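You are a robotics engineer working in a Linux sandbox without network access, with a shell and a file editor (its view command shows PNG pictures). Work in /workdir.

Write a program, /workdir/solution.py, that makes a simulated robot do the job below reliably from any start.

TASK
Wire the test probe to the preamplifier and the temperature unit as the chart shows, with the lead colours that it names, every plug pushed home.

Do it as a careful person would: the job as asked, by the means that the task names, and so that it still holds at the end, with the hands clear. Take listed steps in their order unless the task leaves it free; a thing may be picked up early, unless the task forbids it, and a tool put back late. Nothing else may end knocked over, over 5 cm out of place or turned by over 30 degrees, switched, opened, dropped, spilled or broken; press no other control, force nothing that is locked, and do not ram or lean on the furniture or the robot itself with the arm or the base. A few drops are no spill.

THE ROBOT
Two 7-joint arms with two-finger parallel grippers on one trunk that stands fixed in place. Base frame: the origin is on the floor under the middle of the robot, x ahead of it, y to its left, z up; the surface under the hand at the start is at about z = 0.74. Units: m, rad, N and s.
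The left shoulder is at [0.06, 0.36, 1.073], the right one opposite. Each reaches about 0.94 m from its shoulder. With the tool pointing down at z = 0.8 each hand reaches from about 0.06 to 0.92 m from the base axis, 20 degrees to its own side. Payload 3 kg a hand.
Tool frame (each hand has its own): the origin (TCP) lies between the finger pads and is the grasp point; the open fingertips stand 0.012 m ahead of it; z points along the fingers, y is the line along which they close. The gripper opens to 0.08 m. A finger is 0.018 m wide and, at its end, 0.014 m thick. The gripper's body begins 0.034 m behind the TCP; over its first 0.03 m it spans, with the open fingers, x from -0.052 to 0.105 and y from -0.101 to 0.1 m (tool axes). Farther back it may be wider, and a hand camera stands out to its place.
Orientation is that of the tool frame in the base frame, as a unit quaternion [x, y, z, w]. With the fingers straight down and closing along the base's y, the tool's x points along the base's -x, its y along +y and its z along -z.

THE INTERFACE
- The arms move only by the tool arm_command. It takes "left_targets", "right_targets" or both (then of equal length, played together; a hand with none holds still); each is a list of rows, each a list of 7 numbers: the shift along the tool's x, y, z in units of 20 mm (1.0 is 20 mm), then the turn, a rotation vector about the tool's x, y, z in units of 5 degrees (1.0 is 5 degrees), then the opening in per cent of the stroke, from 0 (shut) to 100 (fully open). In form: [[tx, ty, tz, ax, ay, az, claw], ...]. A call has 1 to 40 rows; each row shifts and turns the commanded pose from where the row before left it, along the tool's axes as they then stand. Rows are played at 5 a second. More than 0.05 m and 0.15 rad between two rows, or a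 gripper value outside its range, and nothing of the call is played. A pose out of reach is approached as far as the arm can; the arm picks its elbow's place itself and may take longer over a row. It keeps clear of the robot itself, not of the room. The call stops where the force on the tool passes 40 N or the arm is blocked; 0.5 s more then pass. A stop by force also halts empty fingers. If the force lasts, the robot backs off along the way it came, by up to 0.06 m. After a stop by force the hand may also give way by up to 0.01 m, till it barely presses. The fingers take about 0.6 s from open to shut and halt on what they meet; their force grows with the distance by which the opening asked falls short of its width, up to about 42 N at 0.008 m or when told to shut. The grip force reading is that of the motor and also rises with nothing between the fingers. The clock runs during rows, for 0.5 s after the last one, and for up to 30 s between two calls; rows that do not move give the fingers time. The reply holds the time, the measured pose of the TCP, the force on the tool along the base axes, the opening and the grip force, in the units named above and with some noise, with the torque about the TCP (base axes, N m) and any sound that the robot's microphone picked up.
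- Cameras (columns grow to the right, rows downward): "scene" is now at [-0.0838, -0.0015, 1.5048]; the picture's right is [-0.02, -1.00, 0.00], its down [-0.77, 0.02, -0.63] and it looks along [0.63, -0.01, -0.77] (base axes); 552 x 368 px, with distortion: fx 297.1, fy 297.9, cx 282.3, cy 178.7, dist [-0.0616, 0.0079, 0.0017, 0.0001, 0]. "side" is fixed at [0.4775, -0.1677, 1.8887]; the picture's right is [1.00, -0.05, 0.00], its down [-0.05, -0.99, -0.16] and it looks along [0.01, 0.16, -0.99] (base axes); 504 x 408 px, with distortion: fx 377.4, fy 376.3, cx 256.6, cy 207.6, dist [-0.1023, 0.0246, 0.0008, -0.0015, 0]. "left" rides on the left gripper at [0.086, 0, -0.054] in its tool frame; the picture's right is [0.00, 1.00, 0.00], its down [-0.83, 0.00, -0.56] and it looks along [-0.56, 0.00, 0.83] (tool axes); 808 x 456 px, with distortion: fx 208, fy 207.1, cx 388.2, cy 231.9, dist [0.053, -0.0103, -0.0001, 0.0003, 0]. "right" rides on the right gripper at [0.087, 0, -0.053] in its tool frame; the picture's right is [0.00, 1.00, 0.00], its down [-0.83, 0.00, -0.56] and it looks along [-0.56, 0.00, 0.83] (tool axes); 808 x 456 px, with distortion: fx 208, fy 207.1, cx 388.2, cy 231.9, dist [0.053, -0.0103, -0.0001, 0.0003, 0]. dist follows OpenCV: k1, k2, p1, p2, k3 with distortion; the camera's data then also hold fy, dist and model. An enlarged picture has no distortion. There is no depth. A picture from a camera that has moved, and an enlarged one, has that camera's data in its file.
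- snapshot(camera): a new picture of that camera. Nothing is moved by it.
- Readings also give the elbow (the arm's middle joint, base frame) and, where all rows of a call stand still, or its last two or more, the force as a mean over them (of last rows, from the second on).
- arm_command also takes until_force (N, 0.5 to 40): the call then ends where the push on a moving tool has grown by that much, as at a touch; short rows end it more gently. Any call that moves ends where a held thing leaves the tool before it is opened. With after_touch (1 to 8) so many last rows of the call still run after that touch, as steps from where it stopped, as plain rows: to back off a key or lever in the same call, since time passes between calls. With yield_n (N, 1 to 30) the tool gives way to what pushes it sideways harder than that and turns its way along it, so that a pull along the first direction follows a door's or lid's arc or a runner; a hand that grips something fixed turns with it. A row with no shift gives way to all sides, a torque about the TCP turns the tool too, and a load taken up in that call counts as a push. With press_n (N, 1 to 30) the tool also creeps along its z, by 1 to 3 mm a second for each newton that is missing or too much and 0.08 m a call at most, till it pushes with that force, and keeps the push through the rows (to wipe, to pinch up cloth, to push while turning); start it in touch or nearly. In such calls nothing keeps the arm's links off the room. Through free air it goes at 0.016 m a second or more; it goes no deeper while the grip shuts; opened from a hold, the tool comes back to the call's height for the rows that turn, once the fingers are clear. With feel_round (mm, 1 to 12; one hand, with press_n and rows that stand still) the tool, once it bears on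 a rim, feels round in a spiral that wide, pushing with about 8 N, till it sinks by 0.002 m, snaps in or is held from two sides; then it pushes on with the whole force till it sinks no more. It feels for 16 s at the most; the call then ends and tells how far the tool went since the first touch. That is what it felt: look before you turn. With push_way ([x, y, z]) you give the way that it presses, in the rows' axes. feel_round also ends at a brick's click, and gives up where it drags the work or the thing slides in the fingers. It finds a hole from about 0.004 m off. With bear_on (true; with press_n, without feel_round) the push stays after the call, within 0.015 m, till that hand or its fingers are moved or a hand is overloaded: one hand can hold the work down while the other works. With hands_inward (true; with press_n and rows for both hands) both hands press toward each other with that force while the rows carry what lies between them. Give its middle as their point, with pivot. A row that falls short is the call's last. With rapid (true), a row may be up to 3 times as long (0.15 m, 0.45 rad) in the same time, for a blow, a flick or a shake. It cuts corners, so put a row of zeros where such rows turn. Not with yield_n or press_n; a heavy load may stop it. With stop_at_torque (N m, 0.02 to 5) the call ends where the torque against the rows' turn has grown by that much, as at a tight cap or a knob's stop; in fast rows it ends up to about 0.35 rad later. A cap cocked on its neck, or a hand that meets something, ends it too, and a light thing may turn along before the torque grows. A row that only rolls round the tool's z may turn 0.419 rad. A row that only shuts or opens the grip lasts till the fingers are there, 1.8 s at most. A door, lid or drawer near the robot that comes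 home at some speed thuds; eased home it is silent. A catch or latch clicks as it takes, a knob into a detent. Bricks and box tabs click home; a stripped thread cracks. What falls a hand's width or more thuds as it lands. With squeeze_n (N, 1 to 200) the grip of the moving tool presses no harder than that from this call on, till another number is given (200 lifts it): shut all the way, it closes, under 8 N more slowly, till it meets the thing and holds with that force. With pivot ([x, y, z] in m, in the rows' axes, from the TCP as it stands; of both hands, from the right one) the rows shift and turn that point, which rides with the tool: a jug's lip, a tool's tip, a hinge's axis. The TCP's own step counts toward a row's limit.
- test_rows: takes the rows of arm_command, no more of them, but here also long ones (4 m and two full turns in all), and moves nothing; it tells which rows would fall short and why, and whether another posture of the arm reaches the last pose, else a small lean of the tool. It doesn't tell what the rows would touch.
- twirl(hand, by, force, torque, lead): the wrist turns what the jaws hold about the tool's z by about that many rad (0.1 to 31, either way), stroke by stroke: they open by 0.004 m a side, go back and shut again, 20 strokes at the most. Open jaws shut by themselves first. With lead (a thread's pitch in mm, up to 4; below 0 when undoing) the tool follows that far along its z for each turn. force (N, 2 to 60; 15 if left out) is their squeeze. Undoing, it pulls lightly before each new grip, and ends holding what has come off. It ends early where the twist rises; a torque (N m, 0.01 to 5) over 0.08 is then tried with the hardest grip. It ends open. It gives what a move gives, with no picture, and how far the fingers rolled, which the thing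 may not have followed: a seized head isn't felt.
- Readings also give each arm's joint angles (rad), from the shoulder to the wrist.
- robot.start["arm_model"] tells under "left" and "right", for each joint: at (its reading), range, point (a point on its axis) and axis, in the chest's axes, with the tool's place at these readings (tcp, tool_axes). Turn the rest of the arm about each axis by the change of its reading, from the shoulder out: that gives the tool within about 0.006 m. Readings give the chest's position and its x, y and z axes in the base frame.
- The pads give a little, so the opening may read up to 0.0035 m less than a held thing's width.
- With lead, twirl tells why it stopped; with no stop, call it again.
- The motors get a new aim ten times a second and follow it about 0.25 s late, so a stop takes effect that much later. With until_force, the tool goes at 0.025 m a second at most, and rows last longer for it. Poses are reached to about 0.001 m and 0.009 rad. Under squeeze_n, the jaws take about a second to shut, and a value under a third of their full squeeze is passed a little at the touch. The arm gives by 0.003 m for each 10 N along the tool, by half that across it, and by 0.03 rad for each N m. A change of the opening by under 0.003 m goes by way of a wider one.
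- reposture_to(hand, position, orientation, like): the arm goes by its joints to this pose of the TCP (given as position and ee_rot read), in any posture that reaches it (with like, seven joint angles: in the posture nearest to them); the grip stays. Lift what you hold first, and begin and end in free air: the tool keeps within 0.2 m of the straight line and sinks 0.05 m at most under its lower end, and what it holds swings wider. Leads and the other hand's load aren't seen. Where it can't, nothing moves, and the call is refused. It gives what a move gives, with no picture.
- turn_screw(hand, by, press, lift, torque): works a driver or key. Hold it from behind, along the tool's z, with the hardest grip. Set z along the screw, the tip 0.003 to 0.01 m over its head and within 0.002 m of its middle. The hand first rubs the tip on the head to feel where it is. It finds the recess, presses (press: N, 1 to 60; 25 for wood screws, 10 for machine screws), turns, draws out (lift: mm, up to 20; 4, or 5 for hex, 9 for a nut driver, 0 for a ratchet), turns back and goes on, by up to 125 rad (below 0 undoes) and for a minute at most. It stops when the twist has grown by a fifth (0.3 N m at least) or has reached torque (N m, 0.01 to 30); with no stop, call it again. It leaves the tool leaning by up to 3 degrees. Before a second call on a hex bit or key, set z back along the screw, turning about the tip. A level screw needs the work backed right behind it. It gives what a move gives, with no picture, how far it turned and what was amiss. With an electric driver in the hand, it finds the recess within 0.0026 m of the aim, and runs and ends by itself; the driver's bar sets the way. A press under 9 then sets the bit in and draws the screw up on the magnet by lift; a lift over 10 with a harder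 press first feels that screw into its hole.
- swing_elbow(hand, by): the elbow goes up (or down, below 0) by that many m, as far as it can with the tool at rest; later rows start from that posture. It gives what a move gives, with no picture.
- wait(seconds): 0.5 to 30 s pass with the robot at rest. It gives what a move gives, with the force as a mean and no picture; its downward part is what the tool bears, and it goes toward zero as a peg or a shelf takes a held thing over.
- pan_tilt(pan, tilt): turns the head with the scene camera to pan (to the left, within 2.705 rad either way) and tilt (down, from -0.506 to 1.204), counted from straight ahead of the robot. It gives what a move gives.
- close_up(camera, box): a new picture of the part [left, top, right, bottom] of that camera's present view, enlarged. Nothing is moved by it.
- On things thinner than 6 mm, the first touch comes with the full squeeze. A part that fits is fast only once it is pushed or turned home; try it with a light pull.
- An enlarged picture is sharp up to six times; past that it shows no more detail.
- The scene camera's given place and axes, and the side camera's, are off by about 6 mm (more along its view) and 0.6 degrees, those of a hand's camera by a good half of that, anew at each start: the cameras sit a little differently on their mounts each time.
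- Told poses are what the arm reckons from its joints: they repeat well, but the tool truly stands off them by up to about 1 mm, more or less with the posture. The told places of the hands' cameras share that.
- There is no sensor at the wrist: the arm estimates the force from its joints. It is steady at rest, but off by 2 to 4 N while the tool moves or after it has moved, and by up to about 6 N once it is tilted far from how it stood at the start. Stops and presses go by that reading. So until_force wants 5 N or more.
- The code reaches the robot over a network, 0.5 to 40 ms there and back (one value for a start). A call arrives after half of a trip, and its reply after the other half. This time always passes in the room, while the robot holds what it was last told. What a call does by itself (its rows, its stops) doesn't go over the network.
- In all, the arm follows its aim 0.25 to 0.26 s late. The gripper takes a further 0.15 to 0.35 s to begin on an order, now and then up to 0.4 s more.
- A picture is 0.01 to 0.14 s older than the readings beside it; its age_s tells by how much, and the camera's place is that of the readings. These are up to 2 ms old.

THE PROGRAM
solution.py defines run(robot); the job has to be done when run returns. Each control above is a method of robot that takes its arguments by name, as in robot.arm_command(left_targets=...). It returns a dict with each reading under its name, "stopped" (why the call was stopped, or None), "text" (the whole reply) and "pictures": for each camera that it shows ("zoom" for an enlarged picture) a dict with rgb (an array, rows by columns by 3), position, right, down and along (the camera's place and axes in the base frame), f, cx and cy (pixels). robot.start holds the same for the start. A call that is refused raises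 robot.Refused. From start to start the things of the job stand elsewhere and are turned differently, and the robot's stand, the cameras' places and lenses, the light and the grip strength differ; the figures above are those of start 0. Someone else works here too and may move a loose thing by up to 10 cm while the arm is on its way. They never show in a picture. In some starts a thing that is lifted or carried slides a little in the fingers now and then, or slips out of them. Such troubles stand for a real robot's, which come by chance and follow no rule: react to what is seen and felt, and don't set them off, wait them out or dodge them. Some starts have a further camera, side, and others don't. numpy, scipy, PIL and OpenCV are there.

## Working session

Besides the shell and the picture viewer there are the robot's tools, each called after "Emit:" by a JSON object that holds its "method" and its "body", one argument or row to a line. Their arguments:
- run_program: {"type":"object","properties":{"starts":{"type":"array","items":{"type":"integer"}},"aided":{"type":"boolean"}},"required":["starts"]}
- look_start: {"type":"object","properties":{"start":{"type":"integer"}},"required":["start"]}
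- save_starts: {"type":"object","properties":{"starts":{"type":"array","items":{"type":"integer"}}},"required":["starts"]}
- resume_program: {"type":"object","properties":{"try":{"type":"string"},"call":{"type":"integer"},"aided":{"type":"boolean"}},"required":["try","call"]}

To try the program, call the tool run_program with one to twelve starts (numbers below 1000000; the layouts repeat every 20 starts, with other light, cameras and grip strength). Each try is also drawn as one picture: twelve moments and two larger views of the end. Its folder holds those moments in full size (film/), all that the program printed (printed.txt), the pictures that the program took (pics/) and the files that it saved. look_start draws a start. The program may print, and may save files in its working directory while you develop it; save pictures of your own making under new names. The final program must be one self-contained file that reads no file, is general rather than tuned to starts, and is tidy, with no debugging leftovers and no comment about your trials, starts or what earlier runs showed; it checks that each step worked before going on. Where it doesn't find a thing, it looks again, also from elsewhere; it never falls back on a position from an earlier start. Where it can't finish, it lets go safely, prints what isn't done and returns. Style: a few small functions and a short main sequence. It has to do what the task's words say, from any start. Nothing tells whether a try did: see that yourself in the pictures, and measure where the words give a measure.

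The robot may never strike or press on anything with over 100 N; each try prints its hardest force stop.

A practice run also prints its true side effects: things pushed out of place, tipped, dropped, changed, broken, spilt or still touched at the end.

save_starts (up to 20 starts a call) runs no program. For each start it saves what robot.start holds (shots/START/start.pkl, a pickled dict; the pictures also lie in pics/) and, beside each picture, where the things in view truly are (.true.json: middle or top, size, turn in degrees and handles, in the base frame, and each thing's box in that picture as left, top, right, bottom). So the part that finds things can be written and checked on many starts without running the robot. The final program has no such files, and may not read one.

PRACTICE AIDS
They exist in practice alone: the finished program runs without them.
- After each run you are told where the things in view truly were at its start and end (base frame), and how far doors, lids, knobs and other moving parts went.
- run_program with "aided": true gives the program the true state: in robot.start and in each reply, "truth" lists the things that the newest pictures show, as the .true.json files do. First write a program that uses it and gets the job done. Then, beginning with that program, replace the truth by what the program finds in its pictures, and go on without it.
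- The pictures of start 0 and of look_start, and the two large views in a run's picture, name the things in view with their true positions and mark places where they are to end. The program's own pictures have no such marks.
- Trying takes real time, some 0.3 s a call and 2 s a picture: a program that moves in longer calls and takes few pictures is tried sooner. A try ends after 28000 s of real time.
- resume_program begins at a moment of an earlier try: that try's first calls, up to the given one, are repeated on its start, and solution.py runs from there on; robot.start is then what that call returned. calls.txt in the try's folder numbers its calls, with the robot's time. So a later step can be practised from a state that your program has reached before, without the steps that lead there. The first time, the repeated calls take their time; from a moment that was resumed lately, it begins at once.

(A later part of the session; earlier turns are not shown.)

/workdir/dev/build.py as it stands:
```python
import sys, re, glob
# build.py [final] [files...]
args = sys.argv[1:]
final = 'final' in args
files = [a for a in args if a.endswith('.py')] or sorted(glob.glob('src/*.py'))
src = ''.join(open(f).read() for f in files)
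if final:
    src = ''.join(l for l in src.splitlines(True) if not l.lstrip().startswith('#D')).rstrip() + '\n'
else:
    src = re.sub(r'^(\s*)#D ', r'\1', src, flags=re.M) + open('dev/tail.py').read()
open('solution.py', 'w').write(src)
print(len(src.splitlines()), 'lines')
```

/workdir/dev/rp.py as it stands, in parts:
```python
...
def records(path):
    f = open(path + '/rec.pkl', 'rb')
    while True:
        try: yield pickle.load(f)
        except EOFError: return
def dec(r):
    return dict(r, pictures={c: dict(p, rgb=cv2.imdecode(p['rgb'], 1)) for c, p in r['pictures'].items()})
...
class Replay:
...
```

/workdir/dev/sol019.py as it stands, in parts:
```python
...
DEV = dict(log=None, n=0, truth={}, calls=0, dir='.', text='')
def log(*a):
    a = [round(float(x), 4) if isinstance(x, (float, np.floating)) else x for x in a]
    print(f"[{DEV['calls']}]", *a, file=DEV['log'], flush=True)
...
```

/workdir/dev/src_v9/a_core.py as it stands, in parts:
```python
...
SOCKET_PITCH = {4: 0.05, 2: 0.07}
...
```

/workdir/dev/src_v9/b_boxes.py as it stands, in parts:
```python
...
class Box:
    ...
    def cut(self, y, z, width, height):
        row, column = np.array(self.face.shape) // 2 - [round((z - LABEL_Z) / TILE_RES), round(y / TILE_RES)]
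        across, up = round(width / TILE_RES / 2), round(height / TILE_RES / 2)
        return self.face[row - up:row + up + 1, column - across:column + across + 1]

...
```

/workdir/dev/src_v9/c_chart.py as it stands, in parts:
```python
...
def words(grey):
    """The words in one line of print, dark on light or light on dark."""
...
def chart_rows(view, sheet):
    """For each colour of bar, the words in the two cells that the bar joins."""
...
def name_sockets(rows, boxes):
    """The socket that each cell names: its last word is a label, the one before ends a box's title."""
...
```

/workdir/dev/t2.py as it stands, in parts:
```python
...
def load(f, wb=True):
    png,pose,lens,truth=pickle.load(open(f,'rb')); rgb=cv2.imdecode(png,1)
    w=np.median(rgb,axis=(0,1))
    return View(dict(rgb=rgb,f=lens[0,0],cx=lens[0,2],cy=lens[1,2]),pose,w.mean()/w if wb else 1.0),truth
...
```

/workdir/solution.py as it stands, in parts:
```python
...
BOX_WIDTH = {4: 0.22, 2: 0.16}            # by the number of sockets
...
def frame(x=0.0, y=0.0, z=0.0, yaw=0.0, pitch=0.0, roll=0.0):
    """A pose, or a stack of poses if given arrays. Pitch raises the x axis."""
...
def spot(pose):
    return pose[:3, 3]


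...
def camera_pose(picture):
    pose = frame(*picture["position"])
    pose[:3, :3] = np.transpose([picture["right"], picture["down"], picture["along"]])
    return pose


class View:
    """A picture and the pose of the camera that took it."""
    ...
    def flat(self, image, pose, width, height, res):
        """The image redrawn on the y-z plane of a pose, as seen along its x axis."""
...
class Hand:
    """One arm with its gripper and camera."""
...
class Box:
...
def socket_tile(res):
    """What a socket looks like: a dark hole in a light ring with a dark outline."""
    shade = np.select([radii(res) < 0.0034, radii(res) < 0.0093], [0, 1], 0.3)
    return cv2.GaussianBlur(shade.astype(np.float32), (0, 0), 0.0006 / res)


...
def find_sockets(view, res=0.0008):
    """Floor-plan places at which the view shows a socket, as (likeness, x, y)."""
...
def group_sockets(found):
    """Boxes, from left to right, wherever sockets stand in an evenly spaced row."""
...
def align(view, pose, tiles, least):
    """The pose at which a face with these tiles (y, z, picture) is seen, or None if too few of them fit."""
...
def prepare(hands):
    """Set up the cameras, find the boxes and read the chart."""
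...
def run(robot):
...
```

View /workdir/v/m.jpg

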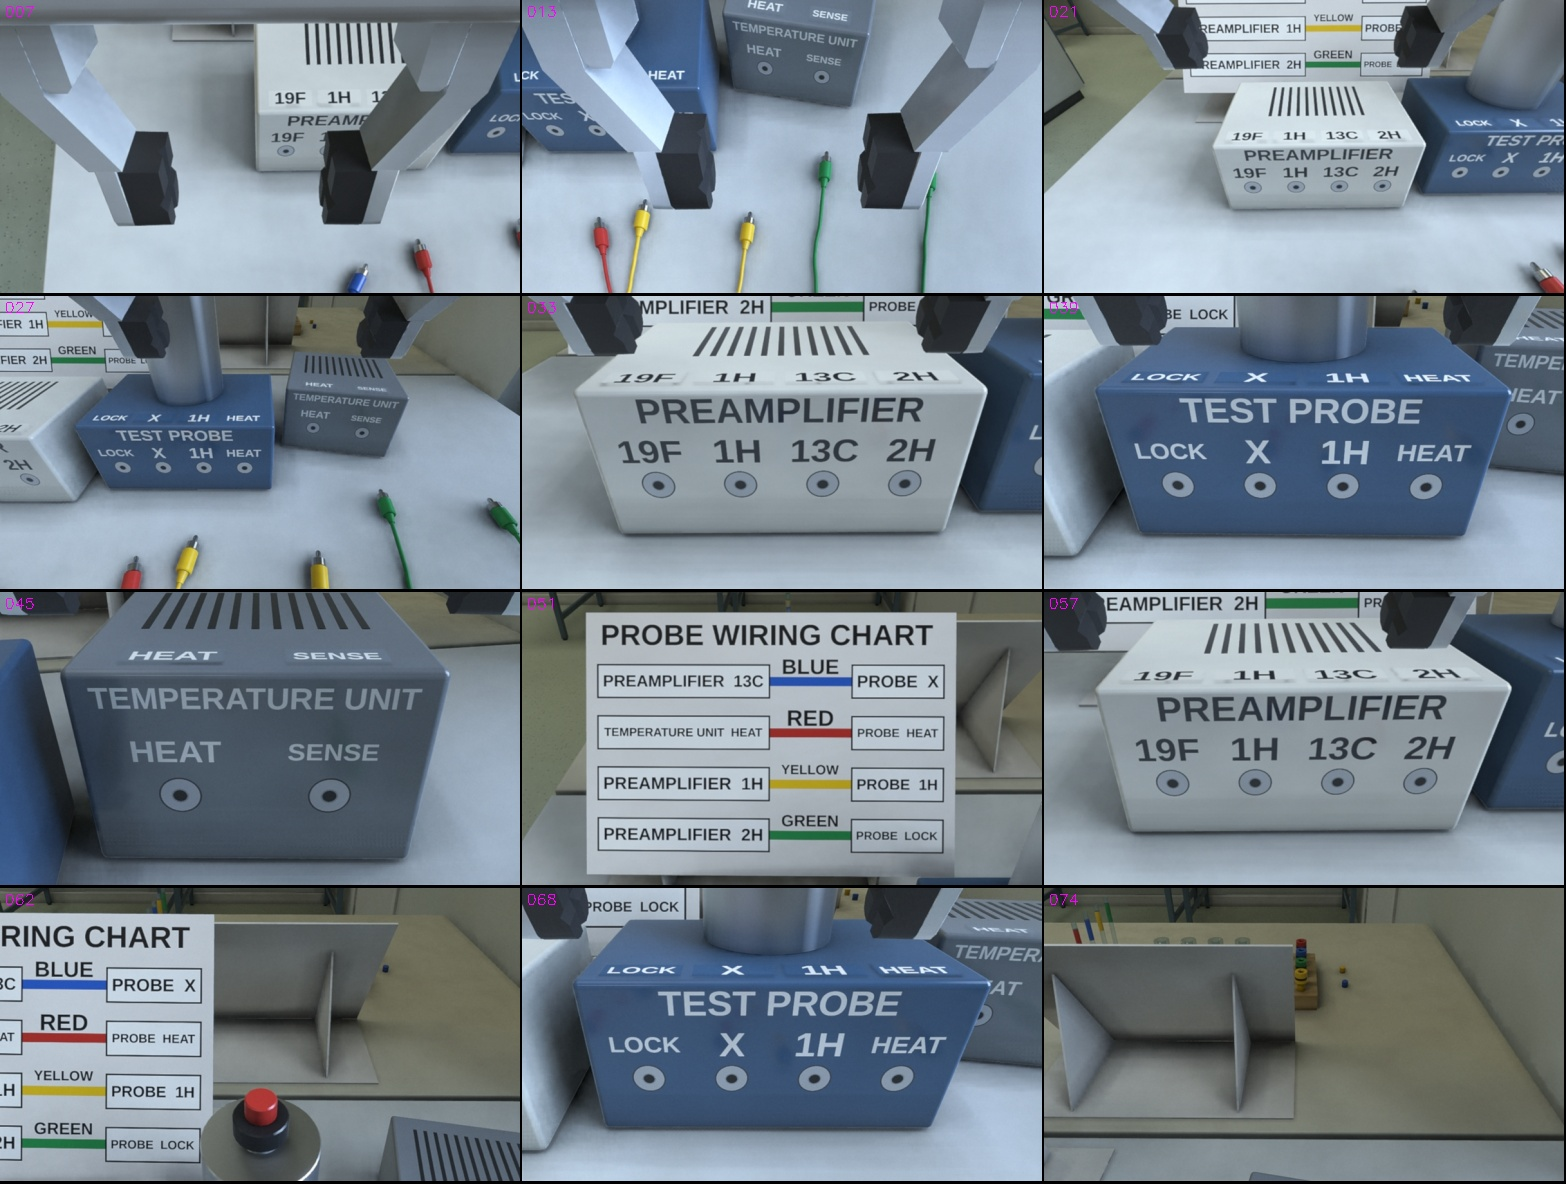

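```bash
cd /workdir && cp solution.py dev/sol037.py && cat > dev/ch.py <<'E'
# offline chart harness from the pics folders (works for final builds too)
import sys, glob, json, pickle, os, cv2, numpy as np
sys.path.insert(0, '/workdir')
def load_src():
    import types, re
    src = ''.join(open(f).read() for f in sorted(glob.glob('/workdir/src/*.py')))
    m = types.ModuleType('S'); sys.modules['S'] = m
    exec(compile(src, 'S', 'exec'), m.__dict__); return m
S = load_src()
def pic(f):
    p = json.load(open(f[:-4] + '.json')); p['rgb'] = cv2.imread(f)[..., ::-1].copy(); return p
def view(f, gains=1.0):
    p = pic(f); pose = S.camera_pose(p)
    u, _, vt = np.linalg.svd(pose[:3, :3]); pose[:3, :3] = u @ vt
    return S.View(p, pose, gains)
def case(run):
    fs = sorted(glob.glob(run + '/pics/*_zoom.png'), key=lambda f: int(os.path.basename(f).split('_')[0]))
    if len(fs) < 8: return None
    white = np.median(pic(fs[0])['rgb'], axis=(0, 1)); gains = white.mean() / white
    boxes = S.group_sockets(S.find_sockets(view(fs[2])) + S.find_sockets(view(fs[3])))
    if len(boxes) != 3: return None
    for box, f in zip(boxes, fs[4:7]):
        v = view(f)
        pose = S.align(v, box.pose, [(y, 0, S.socket_tile(S.TILE_RES)) for y in box.offsets], box.count)
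        if pose is None: return None
        box.pose = pose
        box.face = v.flat(v.grey, pose @ S.frame(z=S.LABEL_Z), S.BOX_WIDTH[box.count], 0.076, S.TILE_RES)
    return dict(run=run, boxes=[(b.pose, b.count, b.face) for b in boxes], chart=fs[7], gains=gains)
def unpack(c):
    boxes = [S.Box(*b) for b in c['boxes']]
    x, y = S.spot(boxes[0].pose)[:2]
    return boxes, view(c['chart'], c['gains']), S.frame(x + 0.27, y, 0.94, pitch=-30)
def safe(run):
    try: return case(run)
    except Exception as e: return None
if __name__ == '__main__':
    from multiprocessing import Pool
    cv2.setNumThreads(1)
    old = pickle.load(open('dev/charts.pkl', 'rb')) if os.path.exists('dev/charts.pkl') else []
    runs = [r for r in sorted(glob.glob('runs/*_start*')) if r not in {c['run'] for c in old}]
    with Pool(4) as p: cs = [c for c in p.map(safe, runs) if c]
    pickle.dump(old + cs, open('dev/charts.pkl', 'wb')); print(len(runs), len(cs), len(old))
E
nproc; time OMP_NUM_THREADS=1 python3 dev/ch.py
```

```text
2
Still running in the background as job /tmp/bash_jobs.1000/4decdb687dd2 (pid 11086).
```

```bash
cd /workdir && ls -d runs/*_start* | wc -l; cat > dev/ch1.py <<'E'
import sys; sys.path.insert(0,'dev')
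from ch import *
c = case('runs/037_start70'); pickle.dump(c, open('dev/c70.pkl','wb'))
boxes, v, sheet = unpack(c)
rows = S.chart_rows(v, sheet)
print({k: [len(x) for x in r] for k, r in rows.items()})
sockets = [(box, y) for box in boxes for y in box.offsets]
T = [S.words(box.cut(0, S.TITLE_Z, S.BOX_WIDTH[box.count] - 0.008, 0.021)) for box, y in sockets]
L = [S.words(box.cut(y, S.LABEL_Z, S.SOCKET_PITCH[box.count] - 0.002, 0.023)) for box, y in sockets]
print([len(t) for t in T], [len(t) for t in L])
np.set_printoptions(precision=2, suppress=True, linewidth=200)
for k, r in rows.items():
    for cell in r:
        if len(cell) > 1:
            print(k, np.array([(cell[-2] @ t[-1].T).max() for t in T])[[0, 4, 8]], np.array([(cell[-1] @ t[-1].T).max() for t in L]))
E
OMP_NUM_THREADS=1 python3 dev/ch1.py
```

```text
137
{'green': [2, 2], 'yellow': [2, 2], 'red': [3, 2], 'blue': [2, 2]}
[1, 1, 1, 1, 2, 2, 2, 2, 2, 2] [1, 1, 1, 1, 1, 1, 1, 1, 1, 1]
green [0.97 0.66 0.51] [0.39 0.82 0.35 0.98 0.39 0.36 0.83 0.29 0.28 0.54]
green [0.69 0.97 0.56] [0.34 0.37 0.31 0.41 0.97 0.23 0.39 0.33 0.32 0.61]
yellow [0.98 0.67 0.52] [0.56 0.97 0.52 0.77 0.27 0.32 0.94 0.23 0.23 0.46]
yellow [0.68 0.97 0.55] [0.53 0.98 0.51 0.79 0.33 0.34 0.96 0.25 0.25 0.49]
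red [0.52 0.53 0.98] [0.42 0.28 0.44 0.31 0.34 0.41 0.29 0.95 0.95 0.52]
red [0.69 0.95 0.57] [0.43 0.26 0.46 0.29 0.36 0.4  0.28 0.96 0.96 0.51]
blue [0.97 0.67 0.53] [0.69 0.49 0.99 0.38 0.35 0.42 0.5  0.5  0.48 0.47]
blue [0.67 0.98 0.55] [0.36 0.36 0.43 0.36 0.29 0.98 0.4  0.37 0.37 0.5 ]
```

```bash
cd /workdir && cat > dev/x_prep.py <<'E'

def wire(bench):
    print('read', [(s.colour, bench.boxes.index(s.box), round(s.offset, 3)) for s in bench.sockets])
E
python3 dev/build.py src/*.py dev/x_prep.py
```

```text
1380 lines
```

Emit:
{"method": "run_program", "body": {
  "starts": [70],
  "aided": true
}}

```text
start 70: the program ran to its end; ended at 56 s after 46 calls; force stops 0; side effects: none; picture: runs/038_start70/film.png
truly, at the start (base frame, m): blue lead middle [0.27, 0.158, 0.741]; blue plug middle [0.415, 0.154, 0.748], turned -118.0 degrees; blue plug middle [0.353, 0.038, 0.748], turned -118.0 degrees; red lead middle [0.329, -0.016, 0.743]; red plug middle [0.444, 0.073, 0.748], turned -79.0 degrees; red plug middle [0.469, -0.056, 0.748], turned -79.0 degrees; yellow lead middle [0.356, -0.155, 0.743]; yellow plug middle [0.492, -0.106, 0.748], turned -97.0 degrees; yellow plug middle [0.476, -0.237, 0.748], turned -97.0 degrees; green lead middle [0.423, -0.386, 0.743]; green plug middle [0.558, -0.333, 0.748], turned -96.0 degrees; green plug middle [0.545, -0.465, 0.748], turned -96.0 degrees; wiring chart middle [0.848, 0.177, 0.903], turned -91.0 degrees; preamplifier middle [0.639, 0.166, 0.793], turned -90.0 degrees; test probe middle [0.655, -0.085, 0.88], turned -90.0 degrees; temperature unit middle [0.737, -0.305, 0.793], turned -100.0 degrees
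truly, at the end (base frame, m): blue lead middle [0.27, 0.158, 0.741]; blue plug middle [0.415, 0.154, 0.748], turned -118.0 degrees; blue plug middle [0.353, 0.038, 0.748], turned -118.0 degrees; red lead middle [0.329, -0.016, 0.743]; red plug middle [0.444, 0.073, 0.748], turned -79.0 degrees; red plug middle [0.469, -0.056, 0.748], turned -79.0 degrees; yellow lead middle [0.356, -0.155, 0.743]; yellow plug middle [0.492, -0.106, 0.748], turned -97.0 degrees; yellow plug middle [0.476, -0.237, 0.748], turned -97.0 degrees; green lead middle [0.423, -0.386, 0.743]; green plug middle [0.558, -0.333, 0.748], turned -96.0 degrees; green plug middle [0.545, -0.465, 0.748], turned -96.0 degrees
read [('green', 0, np.float64(-0.075)), ('green', 1, np.float64(0.075)), ('yellow', 0, np.float64(0.025)), ('yellow', 1, np.float64(-0.025)), ('red', 2, np.float64(0.035)), ('red', 1, np.float64(-0.075)), ('blue', 0, np.float64(-0.025)), ('blue', 1, np.float64(0.025))]
```

```bash
cd /workdir && cp dev/sol037.py /tmp/keep_final.py && cat > dev/ch2.py <<'E'
import sys; sys.path.insert(0,'dev')
from rp import *
import solution as S
r = Replay('runs/038_start70', S)
fs = sorted(glob.glob('runs/037_start70/pics/*_zoom.png')); k = 0
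for name, kw, rep in r.rec:
    if name == 'close_up':
        j = json.load(open(fs[k][:-4] + '.json')); z = rep['pictures']['zoom']
        print(k, z['f'], j['f'], z['cx'], j['cx'], z['position'], j['position'])
        z['rgb'] = cv2.imencode('.png', cv2.imread(fs[k])[..., ::-1])[1]; z.update(f=j['f'], cx=j['cx'], cy=j['cy']); k += 1
class Out:
    def write(s, t): s.b = getattr(s, 'b', '') + t
    def flush(s): pass
o = Out(); S.DEV.update(log=o, dir='/workdir/v/rp')
_rows = S.chart_rows
def rows(view, sheet):
    out = _rows(view, sheet); print({k: [len(x) for x in r] for k, r in out.items()})
    pickle.dump((view, sheet), open('dev/v70.pkl', 'wb')); return out
S.chart_rows = rows
_ns = S.name_sockets
def ns(rows, boxes):
    pickle.dump(boxes, open('dev/b70.pkl', 'wb')); return _ns(rows, boxes)
S.name_sockets = ns
try: S.run(r)
except End as e: print('END', e)
print('\n'.join(l for l in o.b.splitlines() if ' t=' not in l))
E
OMP_NUM_THREADS=1 python3 dev/ch2.py; grep -v " t=" runs/038_start70/log.txt
```

```text
0 585.6 585.6 409.9 409.9 [0.2824 0.2818 1.1855] [0.2818, 0.2811, 1.1862]
1 585.6 585.6 407.4 407.4 [ 0.2826 -0.2796  1.1856] [0.2828, -0.2798, 1.1855]
2 387.9 387.2 402.0 401.2 [0.3698 0.181  1.0058] [0.3698, 0.1809, 1.0054]
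3 382.4 385.5 404.5 406.2 [ 0.3701 -0.1807  1.003 ] [0.3688, -0.1797, 1.0038]
4 569.9 569.9 397.0 397.0 [0.3868 0.1618 0.9178] [0.385, 0.1633, 0.9188]
5 559.5 570.1 402.1 412.4 [ 0.4089 -0.0871  0.9167] [0.4066, -0.0868, 0.9194]
6 726.3 726.3 413.0 413.0 [ 0.4891 -0.2626  0.9185] [0.4895, -0.2633, 0.9186]
7 676.5 678.9 403.2 404.6 [0.4312 0.1657 1.233 ] [0.4311, 0.1649, 1.2331]
{'green': [2, 2], 'yellow': [2, 2], 'red': [3, 2], 'blue': [2, 2]}
read [('green', 0, np.float64(-0.075)), ('green', 1, np.float64(0.075)), ('yellow', 0, np.float64(0.025)), ('yellow', 1, np.float64(-0.025)), ('red', 2, np.float64(0.035)), ('red', 1, np.float64(-0.075)), ('blue', 0, np.float64(-0.025)), ('blue', 1, np.float64(0.025))]
[7] calibrate left [-2.5435  2.6326 -1.4835  0.1849] 21.6928
[12] calibrate right [ 1.5333 -0.846  -0.1148 -0.0709] 21.4285
[15] REPOSTURE (0.4201 -0.4298 1.0999 y0.0 p-0.1 r0.2) [-1.1, -0.9, 0.8, 2.5, 0.6, 1.4, -0.7]
[26] group 4 (0.5641 0.1623 0.7850 y0.8 p-0.0 r0.0)
[31] align 4 4 4 rms 0.0092 (0.5659 0.1645 0.7844 y1.2 p-0.0 r0.0)
[31] group 4 (0.5862 -0.0887 0.7850 y0.0 p-0.0 r0.0)
[36] align 4 4 4 rms 0.0799 (0.5868 -0.0894 0.7822 y-0.5 p-0.0 r0.0)
[36] group 2 (0.6657 -0.2963 0.7850 y-9.8 p-0.0 r0.0)
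[41] align 2 2 2 rms 0.0371 (0.6628 -0.2929 0.7858 y-10.2 p-0.0 r0.0)
[46] name green 3 1.9538 1.7939
[46] name green 4 1.9525 1.364
[46] name yellow 1 1.9404 1.7479
[46] name yellow 6 1.9337 1.6656
[46] name red 8 1.9318 1.5039
[46] name red 7 1.9103 1.5247
[46] name blue 2 1.9578 1.6605
[46] name blue 5 1.956 1.3718
[46] cpu 13.6287
[7] calibrate left [-2.5499  2.6189 -1.5653  0.1817] 21.5927
[12] calibrate right [ 1.4822 -0.8035  0.0216 -0.1361] 21.4351
[15] REPOSTURE (0.4201 -0.4298 1.0999 y0.0 p-0.1 r0.2) [-1.1, -0.9, 0.8, 2.5, 0.6, 1.4, -0.7]
[26] group 4 (0.5641 0.1638 0.7850 y0.9 p-0.0 r0.0)
[31] align 4 4 4 rms 0.0046 (0.5631 0.1648 0.7853 y0.5 p-0.0 r0.0)
[31] group 4 (0.5849 -0.0868 0.7850 y0.0 p-0.0 r0.0)
[36] align 4 4 4 rms 0.0019 (0.5848 -0.0860 0.7851 y0.2 p-0.0 r0.0)
[36] group 2 (0.6627 -0.2943 0.7850 y-10.2 p-0.0 r0.0)
[41] align 2 2 2 rms 0.0048 (0.6638 -0.2936 0.7849 y-9.7 p-0.0 r0.0)
[46] name green 3 1.955 1.7894
[46] name green 4 1.9611 1.3786
[46] name yellow 1 1.9507 1.7575
[46] name yellow 6 1.9136 1.6552
[46] name red 8 1.9134 1.4752
[46] name red 7 1.9178 1.4992
[46] name blue 2 1.9585 1.6738
[46] name blue 5 1.9547 1.3655
[46] cpu 14.4056
```

```bash
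cd /workdir && cat > dev/ch3.py <<'E'
import sys; sys.path.insert(0,'dev')
from rp import *
import solution as S
run = sys.argv[1]
fs = iter(sorted(glob.glob(run + '/pics/*_zoom.png')))
def pic(f):
    p = json.load(open(f[:-4] + '.json')); p['rgb'] = cv2.imread(f)[..., ::-1].copy(); return p
rec = list(records('runs/038_start70'))
class R:
    start = dec(rec[0][2])
    class Refused(Exception): pass
S.DEV.update(log=sys.stdout, dir='/workdir/v/rp')
hands = [S.Hand(R, 'left'), S.Hand(R, 'right')]
for h in hands: h.m0 = h.mount.copy()
def look(self, points):
    p = pic(next(fs)); cam = S.camera_pose(p); u, _, vt = np.linalg.svd(cam[:3, :3]); cam[:3, :3] = u @ vt
    self.pose = cam @ S.inv(self.m0); self.width = 0.04
    return S.View(p, self.pose @ self.mount, self.gains)
S.Hand.look = look; S.Hand.travel = lambda s, p: None; S.park = lambda *h: None
_rows = S.chart_rows; n = [0]
def rows(view, sheet):
    n[0] += 1; pickle.dump((view, sheet), open(f'dev/v70_{n[0]}.pkl', 'wb'))
    out = _rows(view, sheet); print({k: [len(x) for x in r] for k, r in out.items()}); return out
S.chart_rows = rows
_ns = S.name_sockets
def ns(rows, boxes):
    pickle.dump(boxes, open(f'dev/b70_{n[0]}.pkl', 'wb')); return _ns(rows, boxes)
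S.name_sockets = ns
try: print(S.prepare(hands).sockets[0].colour)
except S.Snag as e: print('SNAG', e)
E
OMP_NUM_THREADS=1 python3 dev/ch3.py runs/037_start70; cat /tmp/bash_jobs.1000/4decdb687dd2/stdout
```

```text
[0] calibrate left [-2.5542  2.6302 -1.4897  0.1856] 21.6977
[0] calibrate right [ 1.5357 -0.8492 -0.1225 -0.0746] 21.4343
[0] group 4 (0.5640 0.1641 0.7850 y0.9 p-0.0 r0.0)
[0] align 4 4 4 rms 0.0052 (0.5636 0.1649 0.7853 y0.6 p-0.0 r0.0)
[0] group 4 (0.5850 -0.0867 0.7850 y-0.2 p-0.0 r0.0)
[0] align 4 4 4 rms 0.0099 (0.5845 -0.0858 0.7856 y-0.1 p-0.0 r0.0)
[0] group 2 (0.6627 -0.2946 0.7850 y-9.8 p-0.0 r0.0)
[0] align 2 2 2 rms 0.0297 (0.6624 -0.2930 0.7856 y-10.2 p-0.0 r0.0)
{'green': [2, 2], 'yellow': [2, 2], 'red': [3, 2], 'blue': [2, 2]}
[0] name green 3 1.9503 1.7881
[0] name green 4 1.9505 1.3724
[0] name yellow 1 1.9374 1.7446
[0] name yellow 6 1.9231 1.6559
[0] name red 8 1.9283 1.5
[0] name red 7 1.9039 1.521
[0] name blue 2 1.9571 1.6628
[0] name blue 5 1.9526 1.3637
green
2
```

```bash
cd /workdir && cat > dev/ch4.py <<'E'
import sys; sys.path.insert(0,'dev')
from ch import *
import collections
np.set_printoptions(precision=2, suppress=True, linewidth=200)
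c = pickle.load(open('dev/c70.pkl','rb')); boxes, v, sheet = unpack(c)
P = 'runs/037_start70/pics/%03d_zoom.png'
rng = np.random.default_rng(0)
for n in (51, 86):
    v = view(P % n, c['gains']); cnt = collections.Counter()
    for i in range(25):
        sh = S.frame(*rng.normal(0, [0.001, 0.001, 0.001, 0.1, 0.1, 0.1])) 
        sh = S.frame(*(S.spot(sheet) + rng.normal(0, 0.001, 3)), pitch=-30)
        try:
            rows = S.chart_rows(v, sh); key = str({k: [len(x) for x in r] for k, r in sorted(rows.items())})
            S.name_sockets(rows, boxes); key += ' ok'
        except S.Snag as e: key += ' ' + str(e)
        cnt[key] += 1
    print(n, cnt)
for first in ((33, 39, 45), (57, 68, 80)):
    for n, box in zip(first, boxes):
        v = view(P % n); cnt = collections.Counter()
        base = S.align(v, box.pose, [(y, 0, S.socket_tile(S.TILE_RES)) for y in box.offsets], box.count)
        for i in range(40):
            pose = base @ S.frame(*rng.normal(0, [0.0004, 0.0003, 0.0004, 0.1]))
            b = S.Box(pose, box.count, v.flat(v.grey, pose @ S.frame(z=S.LABEL_Z), S.BOX_WIDTH[box.count], 0.076, S.TILE_RES))
            try: key = (len(S.words(b.cut(0, S.TITLE_Z, S.BOX_WIDTH[b.count] - 0.008, 0.021))), *[len(S.words(b.cut(y, S.LABEL_Z, S.SOCKET_PITCH[b.count] - 0.002, 0.023))) for y in b.offsets])
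            except S.Snag as e: key = str(e)
            cnt[key] += 1
        print(n, cnt)
E
OMP_NUM_THREADS=1 python3 dev/ch4.py; cat /tmp/bash_jobs.1000/4decdb687dd2/stdout /tmp/bash_jobs.1000/4decdb687dd2/stderr
```

```text
51 Counter({"{'blue': [2, 2], 'green': [2, 2], 'red': [3, 2], 'yellow': [2, 2]} ok": 23, "{'blue': [2, 2], 'green': [2, 2], 'red': [3, 2], 'yellow': [3, 2]} the chart's names do not match the labels": 2})
86 Counter({"{'blue': [2, 2], 'green': [2, 2], 'red': [3, 2], 'yellow': [2, 2]} ok": 24, "{'blue': [2, 2], 'green': [2, 2], 'red': [3, 2], 'yellow': [3, 2]} the chart's names do not match the labels": 1})
33 Counter({(1, 1, 1, 1, 1): 40})
39 Counter({(2, 1, 1, 1, 1): 40})
45 Counter({(2, 1, 1): 40})
57 Counter({(1, 1, 1, 1, 1): 40})
68 Counter({(2, 1, 1, 1, 1): 40})
80 Counter({(2, 1, 1): 39, (3, 1, 1): 1})
2
```

```bash
cd /workdir && cat > dev/ch5.py <<'E'
import sys; sys.path.insert(0,'dev')
from ch import *
c = pickle.load(open('dev/c70.pkl','rb')); boxes, v, sheet = unpack(c)
P = 'runs/037_start70/pics/%03d_zoom.png'
rng = np.random.default_rng(0); out = []
_w = S.words
def words(grey):
    shade = np.log(cv2.GaussianBlur(grey, (0, 0), 0.8) + 20)
    shade *= np.sign(np.mean((shade - cv2.blur(shade, (41, 41))) ** 3))
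    ink = cv2.morphologyEx(shade, cv2.MORPH_TOPHAT, cv2.getStructuringElement(cv2.MORPH_ELLIPSE, (17, 17)))
    ink = np.clip(ink / np.percentile(ink, 99) - 0.25, 0, 0.4)
    rows, columns = np.flatnonzero((ink > 0.15).sum(1) > 3), np.flatnonzero((ink > 0.15).sum(0) > 1)
    d = np.diff(columns); log.append((len(rows), sorted(d)[-4:], ink, grey))
    return _w(grey)
S.words = words
for n in (51, 86):
    v = view(P % n, c['gains'])
    for i in range(25):
        sh = S.frame(*rng.normal(0, [0.001, 0.001, 0.001, 0.1, 0.1, 0.1])) 
        sh = S.frame(*(S.spot(sheet) + rng.normal(0, 0.001, 3)), pitch=-30); log = []
        rows = S.chart_rows(v, sh)
        if len(rows['yellow'][0]) == 3 or i == 0:
            print(n, i, [(h, [int(x) for x in g]) for h, g, *_ in log])
            k = 2 * list(rows).index('yellow'); im = np.zeros((170, 380), np.uint8); g = log[k][3]; a = log[k][2]
            im[:g.shape[0], :g.shape[1]] = g[:, :380]; im[85:85 + a.shape[0], :a.shape[1]] = (a * 630)[:, :380]; out.append(im)
cv2.imwrite('v/m.jpg', cv2.resize(np.hstack(out[:3]), None, fx=1.3, fy=1.3))
E
OMP_NUM_THREADS=1 python3 dev/ch5.py; cat /tmp/bash_jobs.1000/4decdb687dd2/stdout /tmp/bash_jobs.1000/4decdb687dd2/stderr
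```

```text
51 0 [(23, [6, 6, 6, 24]), (16, [4, 4, 4, 16]), (22, [6, 6, 6, 25]), (19, [5, 5, 5, 23]), (17, [5, 5, 10, 16]), (16, [4, 4, 4, 18]), (22, [6, 6, 6, 24]), (22, [5, 5, 6, 24])]
51 3 [(22, [6, 6, 6, 24]), (16, [4, 4, 4, 17]), (22, [6, 6, 8, 24]), (20, [5, 5, 5, 23]), (16, [5, 5, 10, 16]), (16, [4, 4, 4, 17]), (22, [6, 6, 6, 23]), (22, [5, 5, 5, 24])]
51 6 [(22, [6, 6, 6, 23]), (16, [3, 4, 4, 16]), (21, [6, 7, 8, 25]), (19, [4, 5, 5, 22]), (17, [5, 5, 10, 16]), (15, [4, 4, 4, 17]), (21, [6, 6, 6, 23]), (22, [5, 5, 6, 24])]
86 0 [(22, [6, 6, 6, 24]), (15, [3, 3, 4, 17]), (22, [6, 6, 7, 26]), (20, [4, 5, 5, 22]), (16, [4, 4, 10, 16]), (16, [4, 4, 5, 16]), (21, [6, 6, 6, 23]), (21, [5, 5, 6, 23])]
86 19 [(22, [6, 6, 6, 23]), (16, [3, 4, 4, 16]), (22, [6, 6, 8, 25]), (19, [4, 5, 5, 23]), (15, [5, 5, 10, 16]), (15, [4, 4, 4, 17]), (21, [6, 6, 6, 23]), (22, [5, 5, 5, 24])]
2
137 83 0

real	14m24.827s
user	26m56.398s
sys	0m1.343s
```

View /workdir/v/m.jpg

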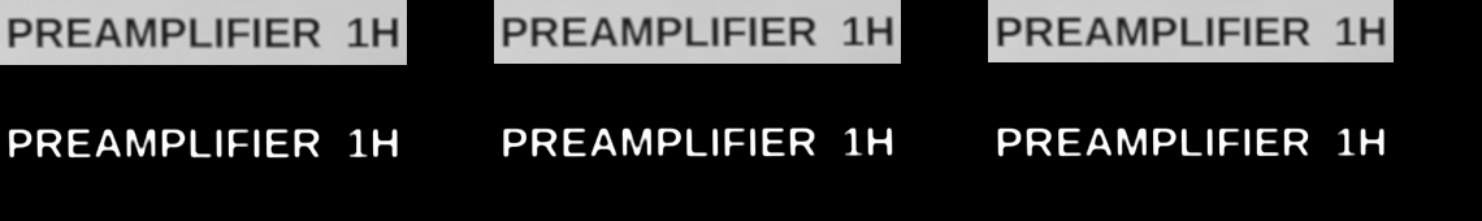

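```bash
cd /workdir && cat > dev/ch6.py <<'E'
import sys; sys.path.insert(0,'dev')
from ch import *
import collections
from multiprocessing import Pool
cv2.setNumThreads(1)
np.set_printoptions(precision=2, suppress=True, linewidth=200)
def gaps(grey):
    shade = np.log(cv2.GaussianBlur(grey, (0, 0), 0.8) + 20)
    sk = np.mean((shade - cv2.blur(shade, (41, 41))) ** 3) / np.std(shade - cv2.blur(shade, (41, 41))) ** 3
    shade *= np.sign(sk)
    ink = cv2.morphologyEx(shade, cv2.MORPH_TOPHAT, cv2.getStructuringElement(cv2.MORPH_ELLIPSE, (17, 17)))
    ink = np.clip(ink / np.percentile(ink, 99) - 0.25, 0, 0.4)
    rows, columns = np.flatnonzero((ink > 0.15).sum(1) > 3), np.flatnonzero((ink > 0.15).sum(0) > 1)
    return np.sort(np.append(np.diff(columns), [0, 0, 0]))[::-1][:3] / len(rows), sk
_w = S.words
def one(c):
    boxes, v, sheet = unpack(c); rng = np.random.default_rng(0); out = []; res = []
    for k, b in enumerate(boxes):
        out.append((f'title{k}', *gaps(b.cut(0, S.TITLE_Z, S.BOX_WIDTH[b.count] - 0.008, 0.021))))
        for i, y in enumerate(b.offsets): out.append((f'label{k}{i}', *gaps(b.cut(y, S.LABEL_Z, S.SOCKET_PITCH[b.count] - 0.002, 0.023))))
    for i in range(5):
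        log = []; S.words = lambda g: (log.append(gaps(g)), _w(g))[1]
        rows = S.chart_rows(v, S.frame(*(S.spot(sheet) + rng.normal(0, 0.001, 3)), pitch=-30)); S.words = _w
        if len(log) == 8:
            for k, col in enumerate(rows): out += [(col + 'L', *log[2 * k]), (col + 'R', *log[2 * k + 1])]
        try: S.name_sockets(rows, boxes); res.append('ok')
        except S.Snag as e: res.append((c['run'], str({k: [len(x) for x in r] for k, r in rows.items()})))
    return out, res
cs = pickle.load(open('dev/charts.pkl', 'rb'))
with Pool(2) as p: R = p.map(one, cs)
d = collections.defaultdict(list)
for out, res in R:
    for k, g, sk in out: d[k].append([*g, sk])
for k in sorted(d): a = np.array(d[k]); print(k, len(a), 'min', a.min(0), 'max', a.max(0))
print(collections.Counter(r for _, res in R for r in res))
E
time OMP_NUM_THREADS=1 python3 dev/ch6.py
```

```text
blueL 400 min [ 0.96  0.22  0.22 -2.06] max [ 1.14  0.33  0.29 -1.67]
blueR 400 min [ 0.96  0.21  0.17 -2.08] max [ 1.19  0.29  0.29 -1.57]
greenL 400 min [ 0.96  0.25  0.22 -1.98] max [ 1.14  0.32  0.32 -1.56]
greenR 400 min [ 0.83  0.06  0.06 -2.47] max [ 1.13  0.56  0.27 -1.55]
label00 83 min [ 0.18  0.11  0.03 -1.54] max [ 0.22  0.16  0.03 -1.29]
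label01 83 min [ 0.15  0.03  0.03 -1.81] max [ 0.21  0.03  0.03 -1.54]
label02 83 min [ 0.13  0.1   0.03 -1.59] max [ 0.19  0.16  0.03 -1.36]
label03 83 min [ 0.15  0.03  0.03 -1.74] max [ 0.22  0.03  0.03 -1.5 ]
label10 83 min [0.11 0.07 0.04 1.49] max [0.19 0.15 0.12 1.74]
label11 83 min [0.02 0.02 0.02 1.9 ] max [0.03 0.03 0.03 2.26]
label12 83 min [0.12 0.02 0.02 1.13] max [0.15 0.03 0.03 1.34]
label13 83 min [0.14 0.07 0.03 1.28] max [0.22 0.15 0.04 1.51]
label20 83 min [0.14 0.1  0.03 1.71] max [0.22 0.15 0.04 1.92]
label21 83 min [0.13 0.13 0.13 1.88] max [0.18 0.18 0.18 2.13]
redL 400 min [ 0.83  0.5   0.22 -2.5 ] max [ 1.07  0.75  0.38 -1.81]
redR 400 min [ 0.89  0.11  0.06 -2.57] max [ 1.13  0.38  0.31 -1.68]
title0 83 min [ 0.21  0.19  0.19 -1.22] max [ 0.26  0.26  0.26 -0.96]
title1 83 min [0.46 0.14 0.11 0.83] max [2.92 0.49 0.17 1.05]
title2 83 min [0.46 0.16 0.15 1.27] max [0.6  0.52 0.21 1.45]
yellowL 400 min [ 1.    0.25  0.22 -2.  ] max [ 1.19  0.36  0.33 -1.6 ]
yellowR 400 min [ 0.9   0.18  0.15 -2.29] max [ 1.21  0.35  0.26 -1.56]
Counter({'ok': 390, ('runs/011_start2', "{'green': [2, 2], 'yellow': [2, 2], 'red': [3, 2], 'blue': [2, 2]}"): 5, ('runs/011_start3', "{'red': [3, 2], 'blue': [2, 2]}"): 5, ('runs/024_start35', '{}'): 5, ('runs/025_start35', '{}'): 5, ('runs/037_start62', "{'green': [2, 2], 'yellow': [3, 2], 'red': [3, 2], 'blue': [2, 2]}"): 2, ('runs/031_start10', "{'green': [2, 2], 'yellow': [2, 2], 'red': [3, 3], 'blue': [2, 2]}"): 1, ('runs/031_start8', "{'green': [2, 2], 'yellow': [2, 2], 'red': [3, 3], 'blue': [2, 2]}"): 1, ('runs/037_start70', "{'green': [2, 2], 'yellow': [3, 2], 'red': [3, 2], 'blue': [2, 2]}"): 1})
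real	0m35.864s
user	1m5.487s
sys	0m0.438s
```

```bash
cd /workdir && cat > dev/ch7.py <<'E'
import sys; sys.path.insert(0,'dev')
from ch import *
def inkof(grey):
    shade = np.log(cv2.GaussianBlur(grey, (0, 0), 0.8) + 20)
    shade *= np.sign(np.mean((shade - cv2.blur(shade, (41, 41))) ** 3))
    ink = cv2.morphologyEx(shade, cv2.MORPH_TOPHAT, cv2.getStructuringElement(cv2.MORPH_ELLIPSE, (17, 17)))
    ink = np.clip(ink / np.percentile(ink, 99) - 0.25, 0, 0.4)
    rows, columns = np.flatnonzero((ink > 0.15).sum(1) > 3), np.flatnonzero((ink > 0.15).sum(0) > 1)
    return ink, np.sort(np.append(np.diff(columns), [0, 0, 0]))[::-1][:3] / len(rows)
cs = pickle.load(open('dev/charts.pkl', 'rb')); out = []
def add(g, ink, name):
    im = np.zeros((72, 1100), np.uint8); im[:g.shape[0], :g.shape[1]] = g[:72]; im[:g.shape[0], 550:550 + g.shape[1]] = (ink * 630)[:72]
    cv2.putText(im, name, (2, 68), 0, 0.4, 255); out.append(im)
for c in cs:
    boxes, v, sheet = unpack(c)
    for b in boxes[1:]:
        g = b.cut(0, S.TITLE_Z, S.BOX_WIDTH[b.count] - 0.008, 0.021); ink, gp = inkof(g)
        if gp[1] > 0.3: add(g, ink, c['run'])
    log = []; _w = S.words; S.words = lambda g: (log.append(g), _w(g))[1]; S.chart_rows(v, sheet); S.words = _w
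    for g in log:
        ink, gp = inkof(g)
        if g.shape[1] < 300 and gp[1] > 0.33: add(g, ink, c['run'])
print(len(out)); cv2.imwrite('v/m.jpg', np.vstack(out[:12]))
E
OMP_NUM_THREADS=1 python3 dev/ch7.py
```

```text
7
```

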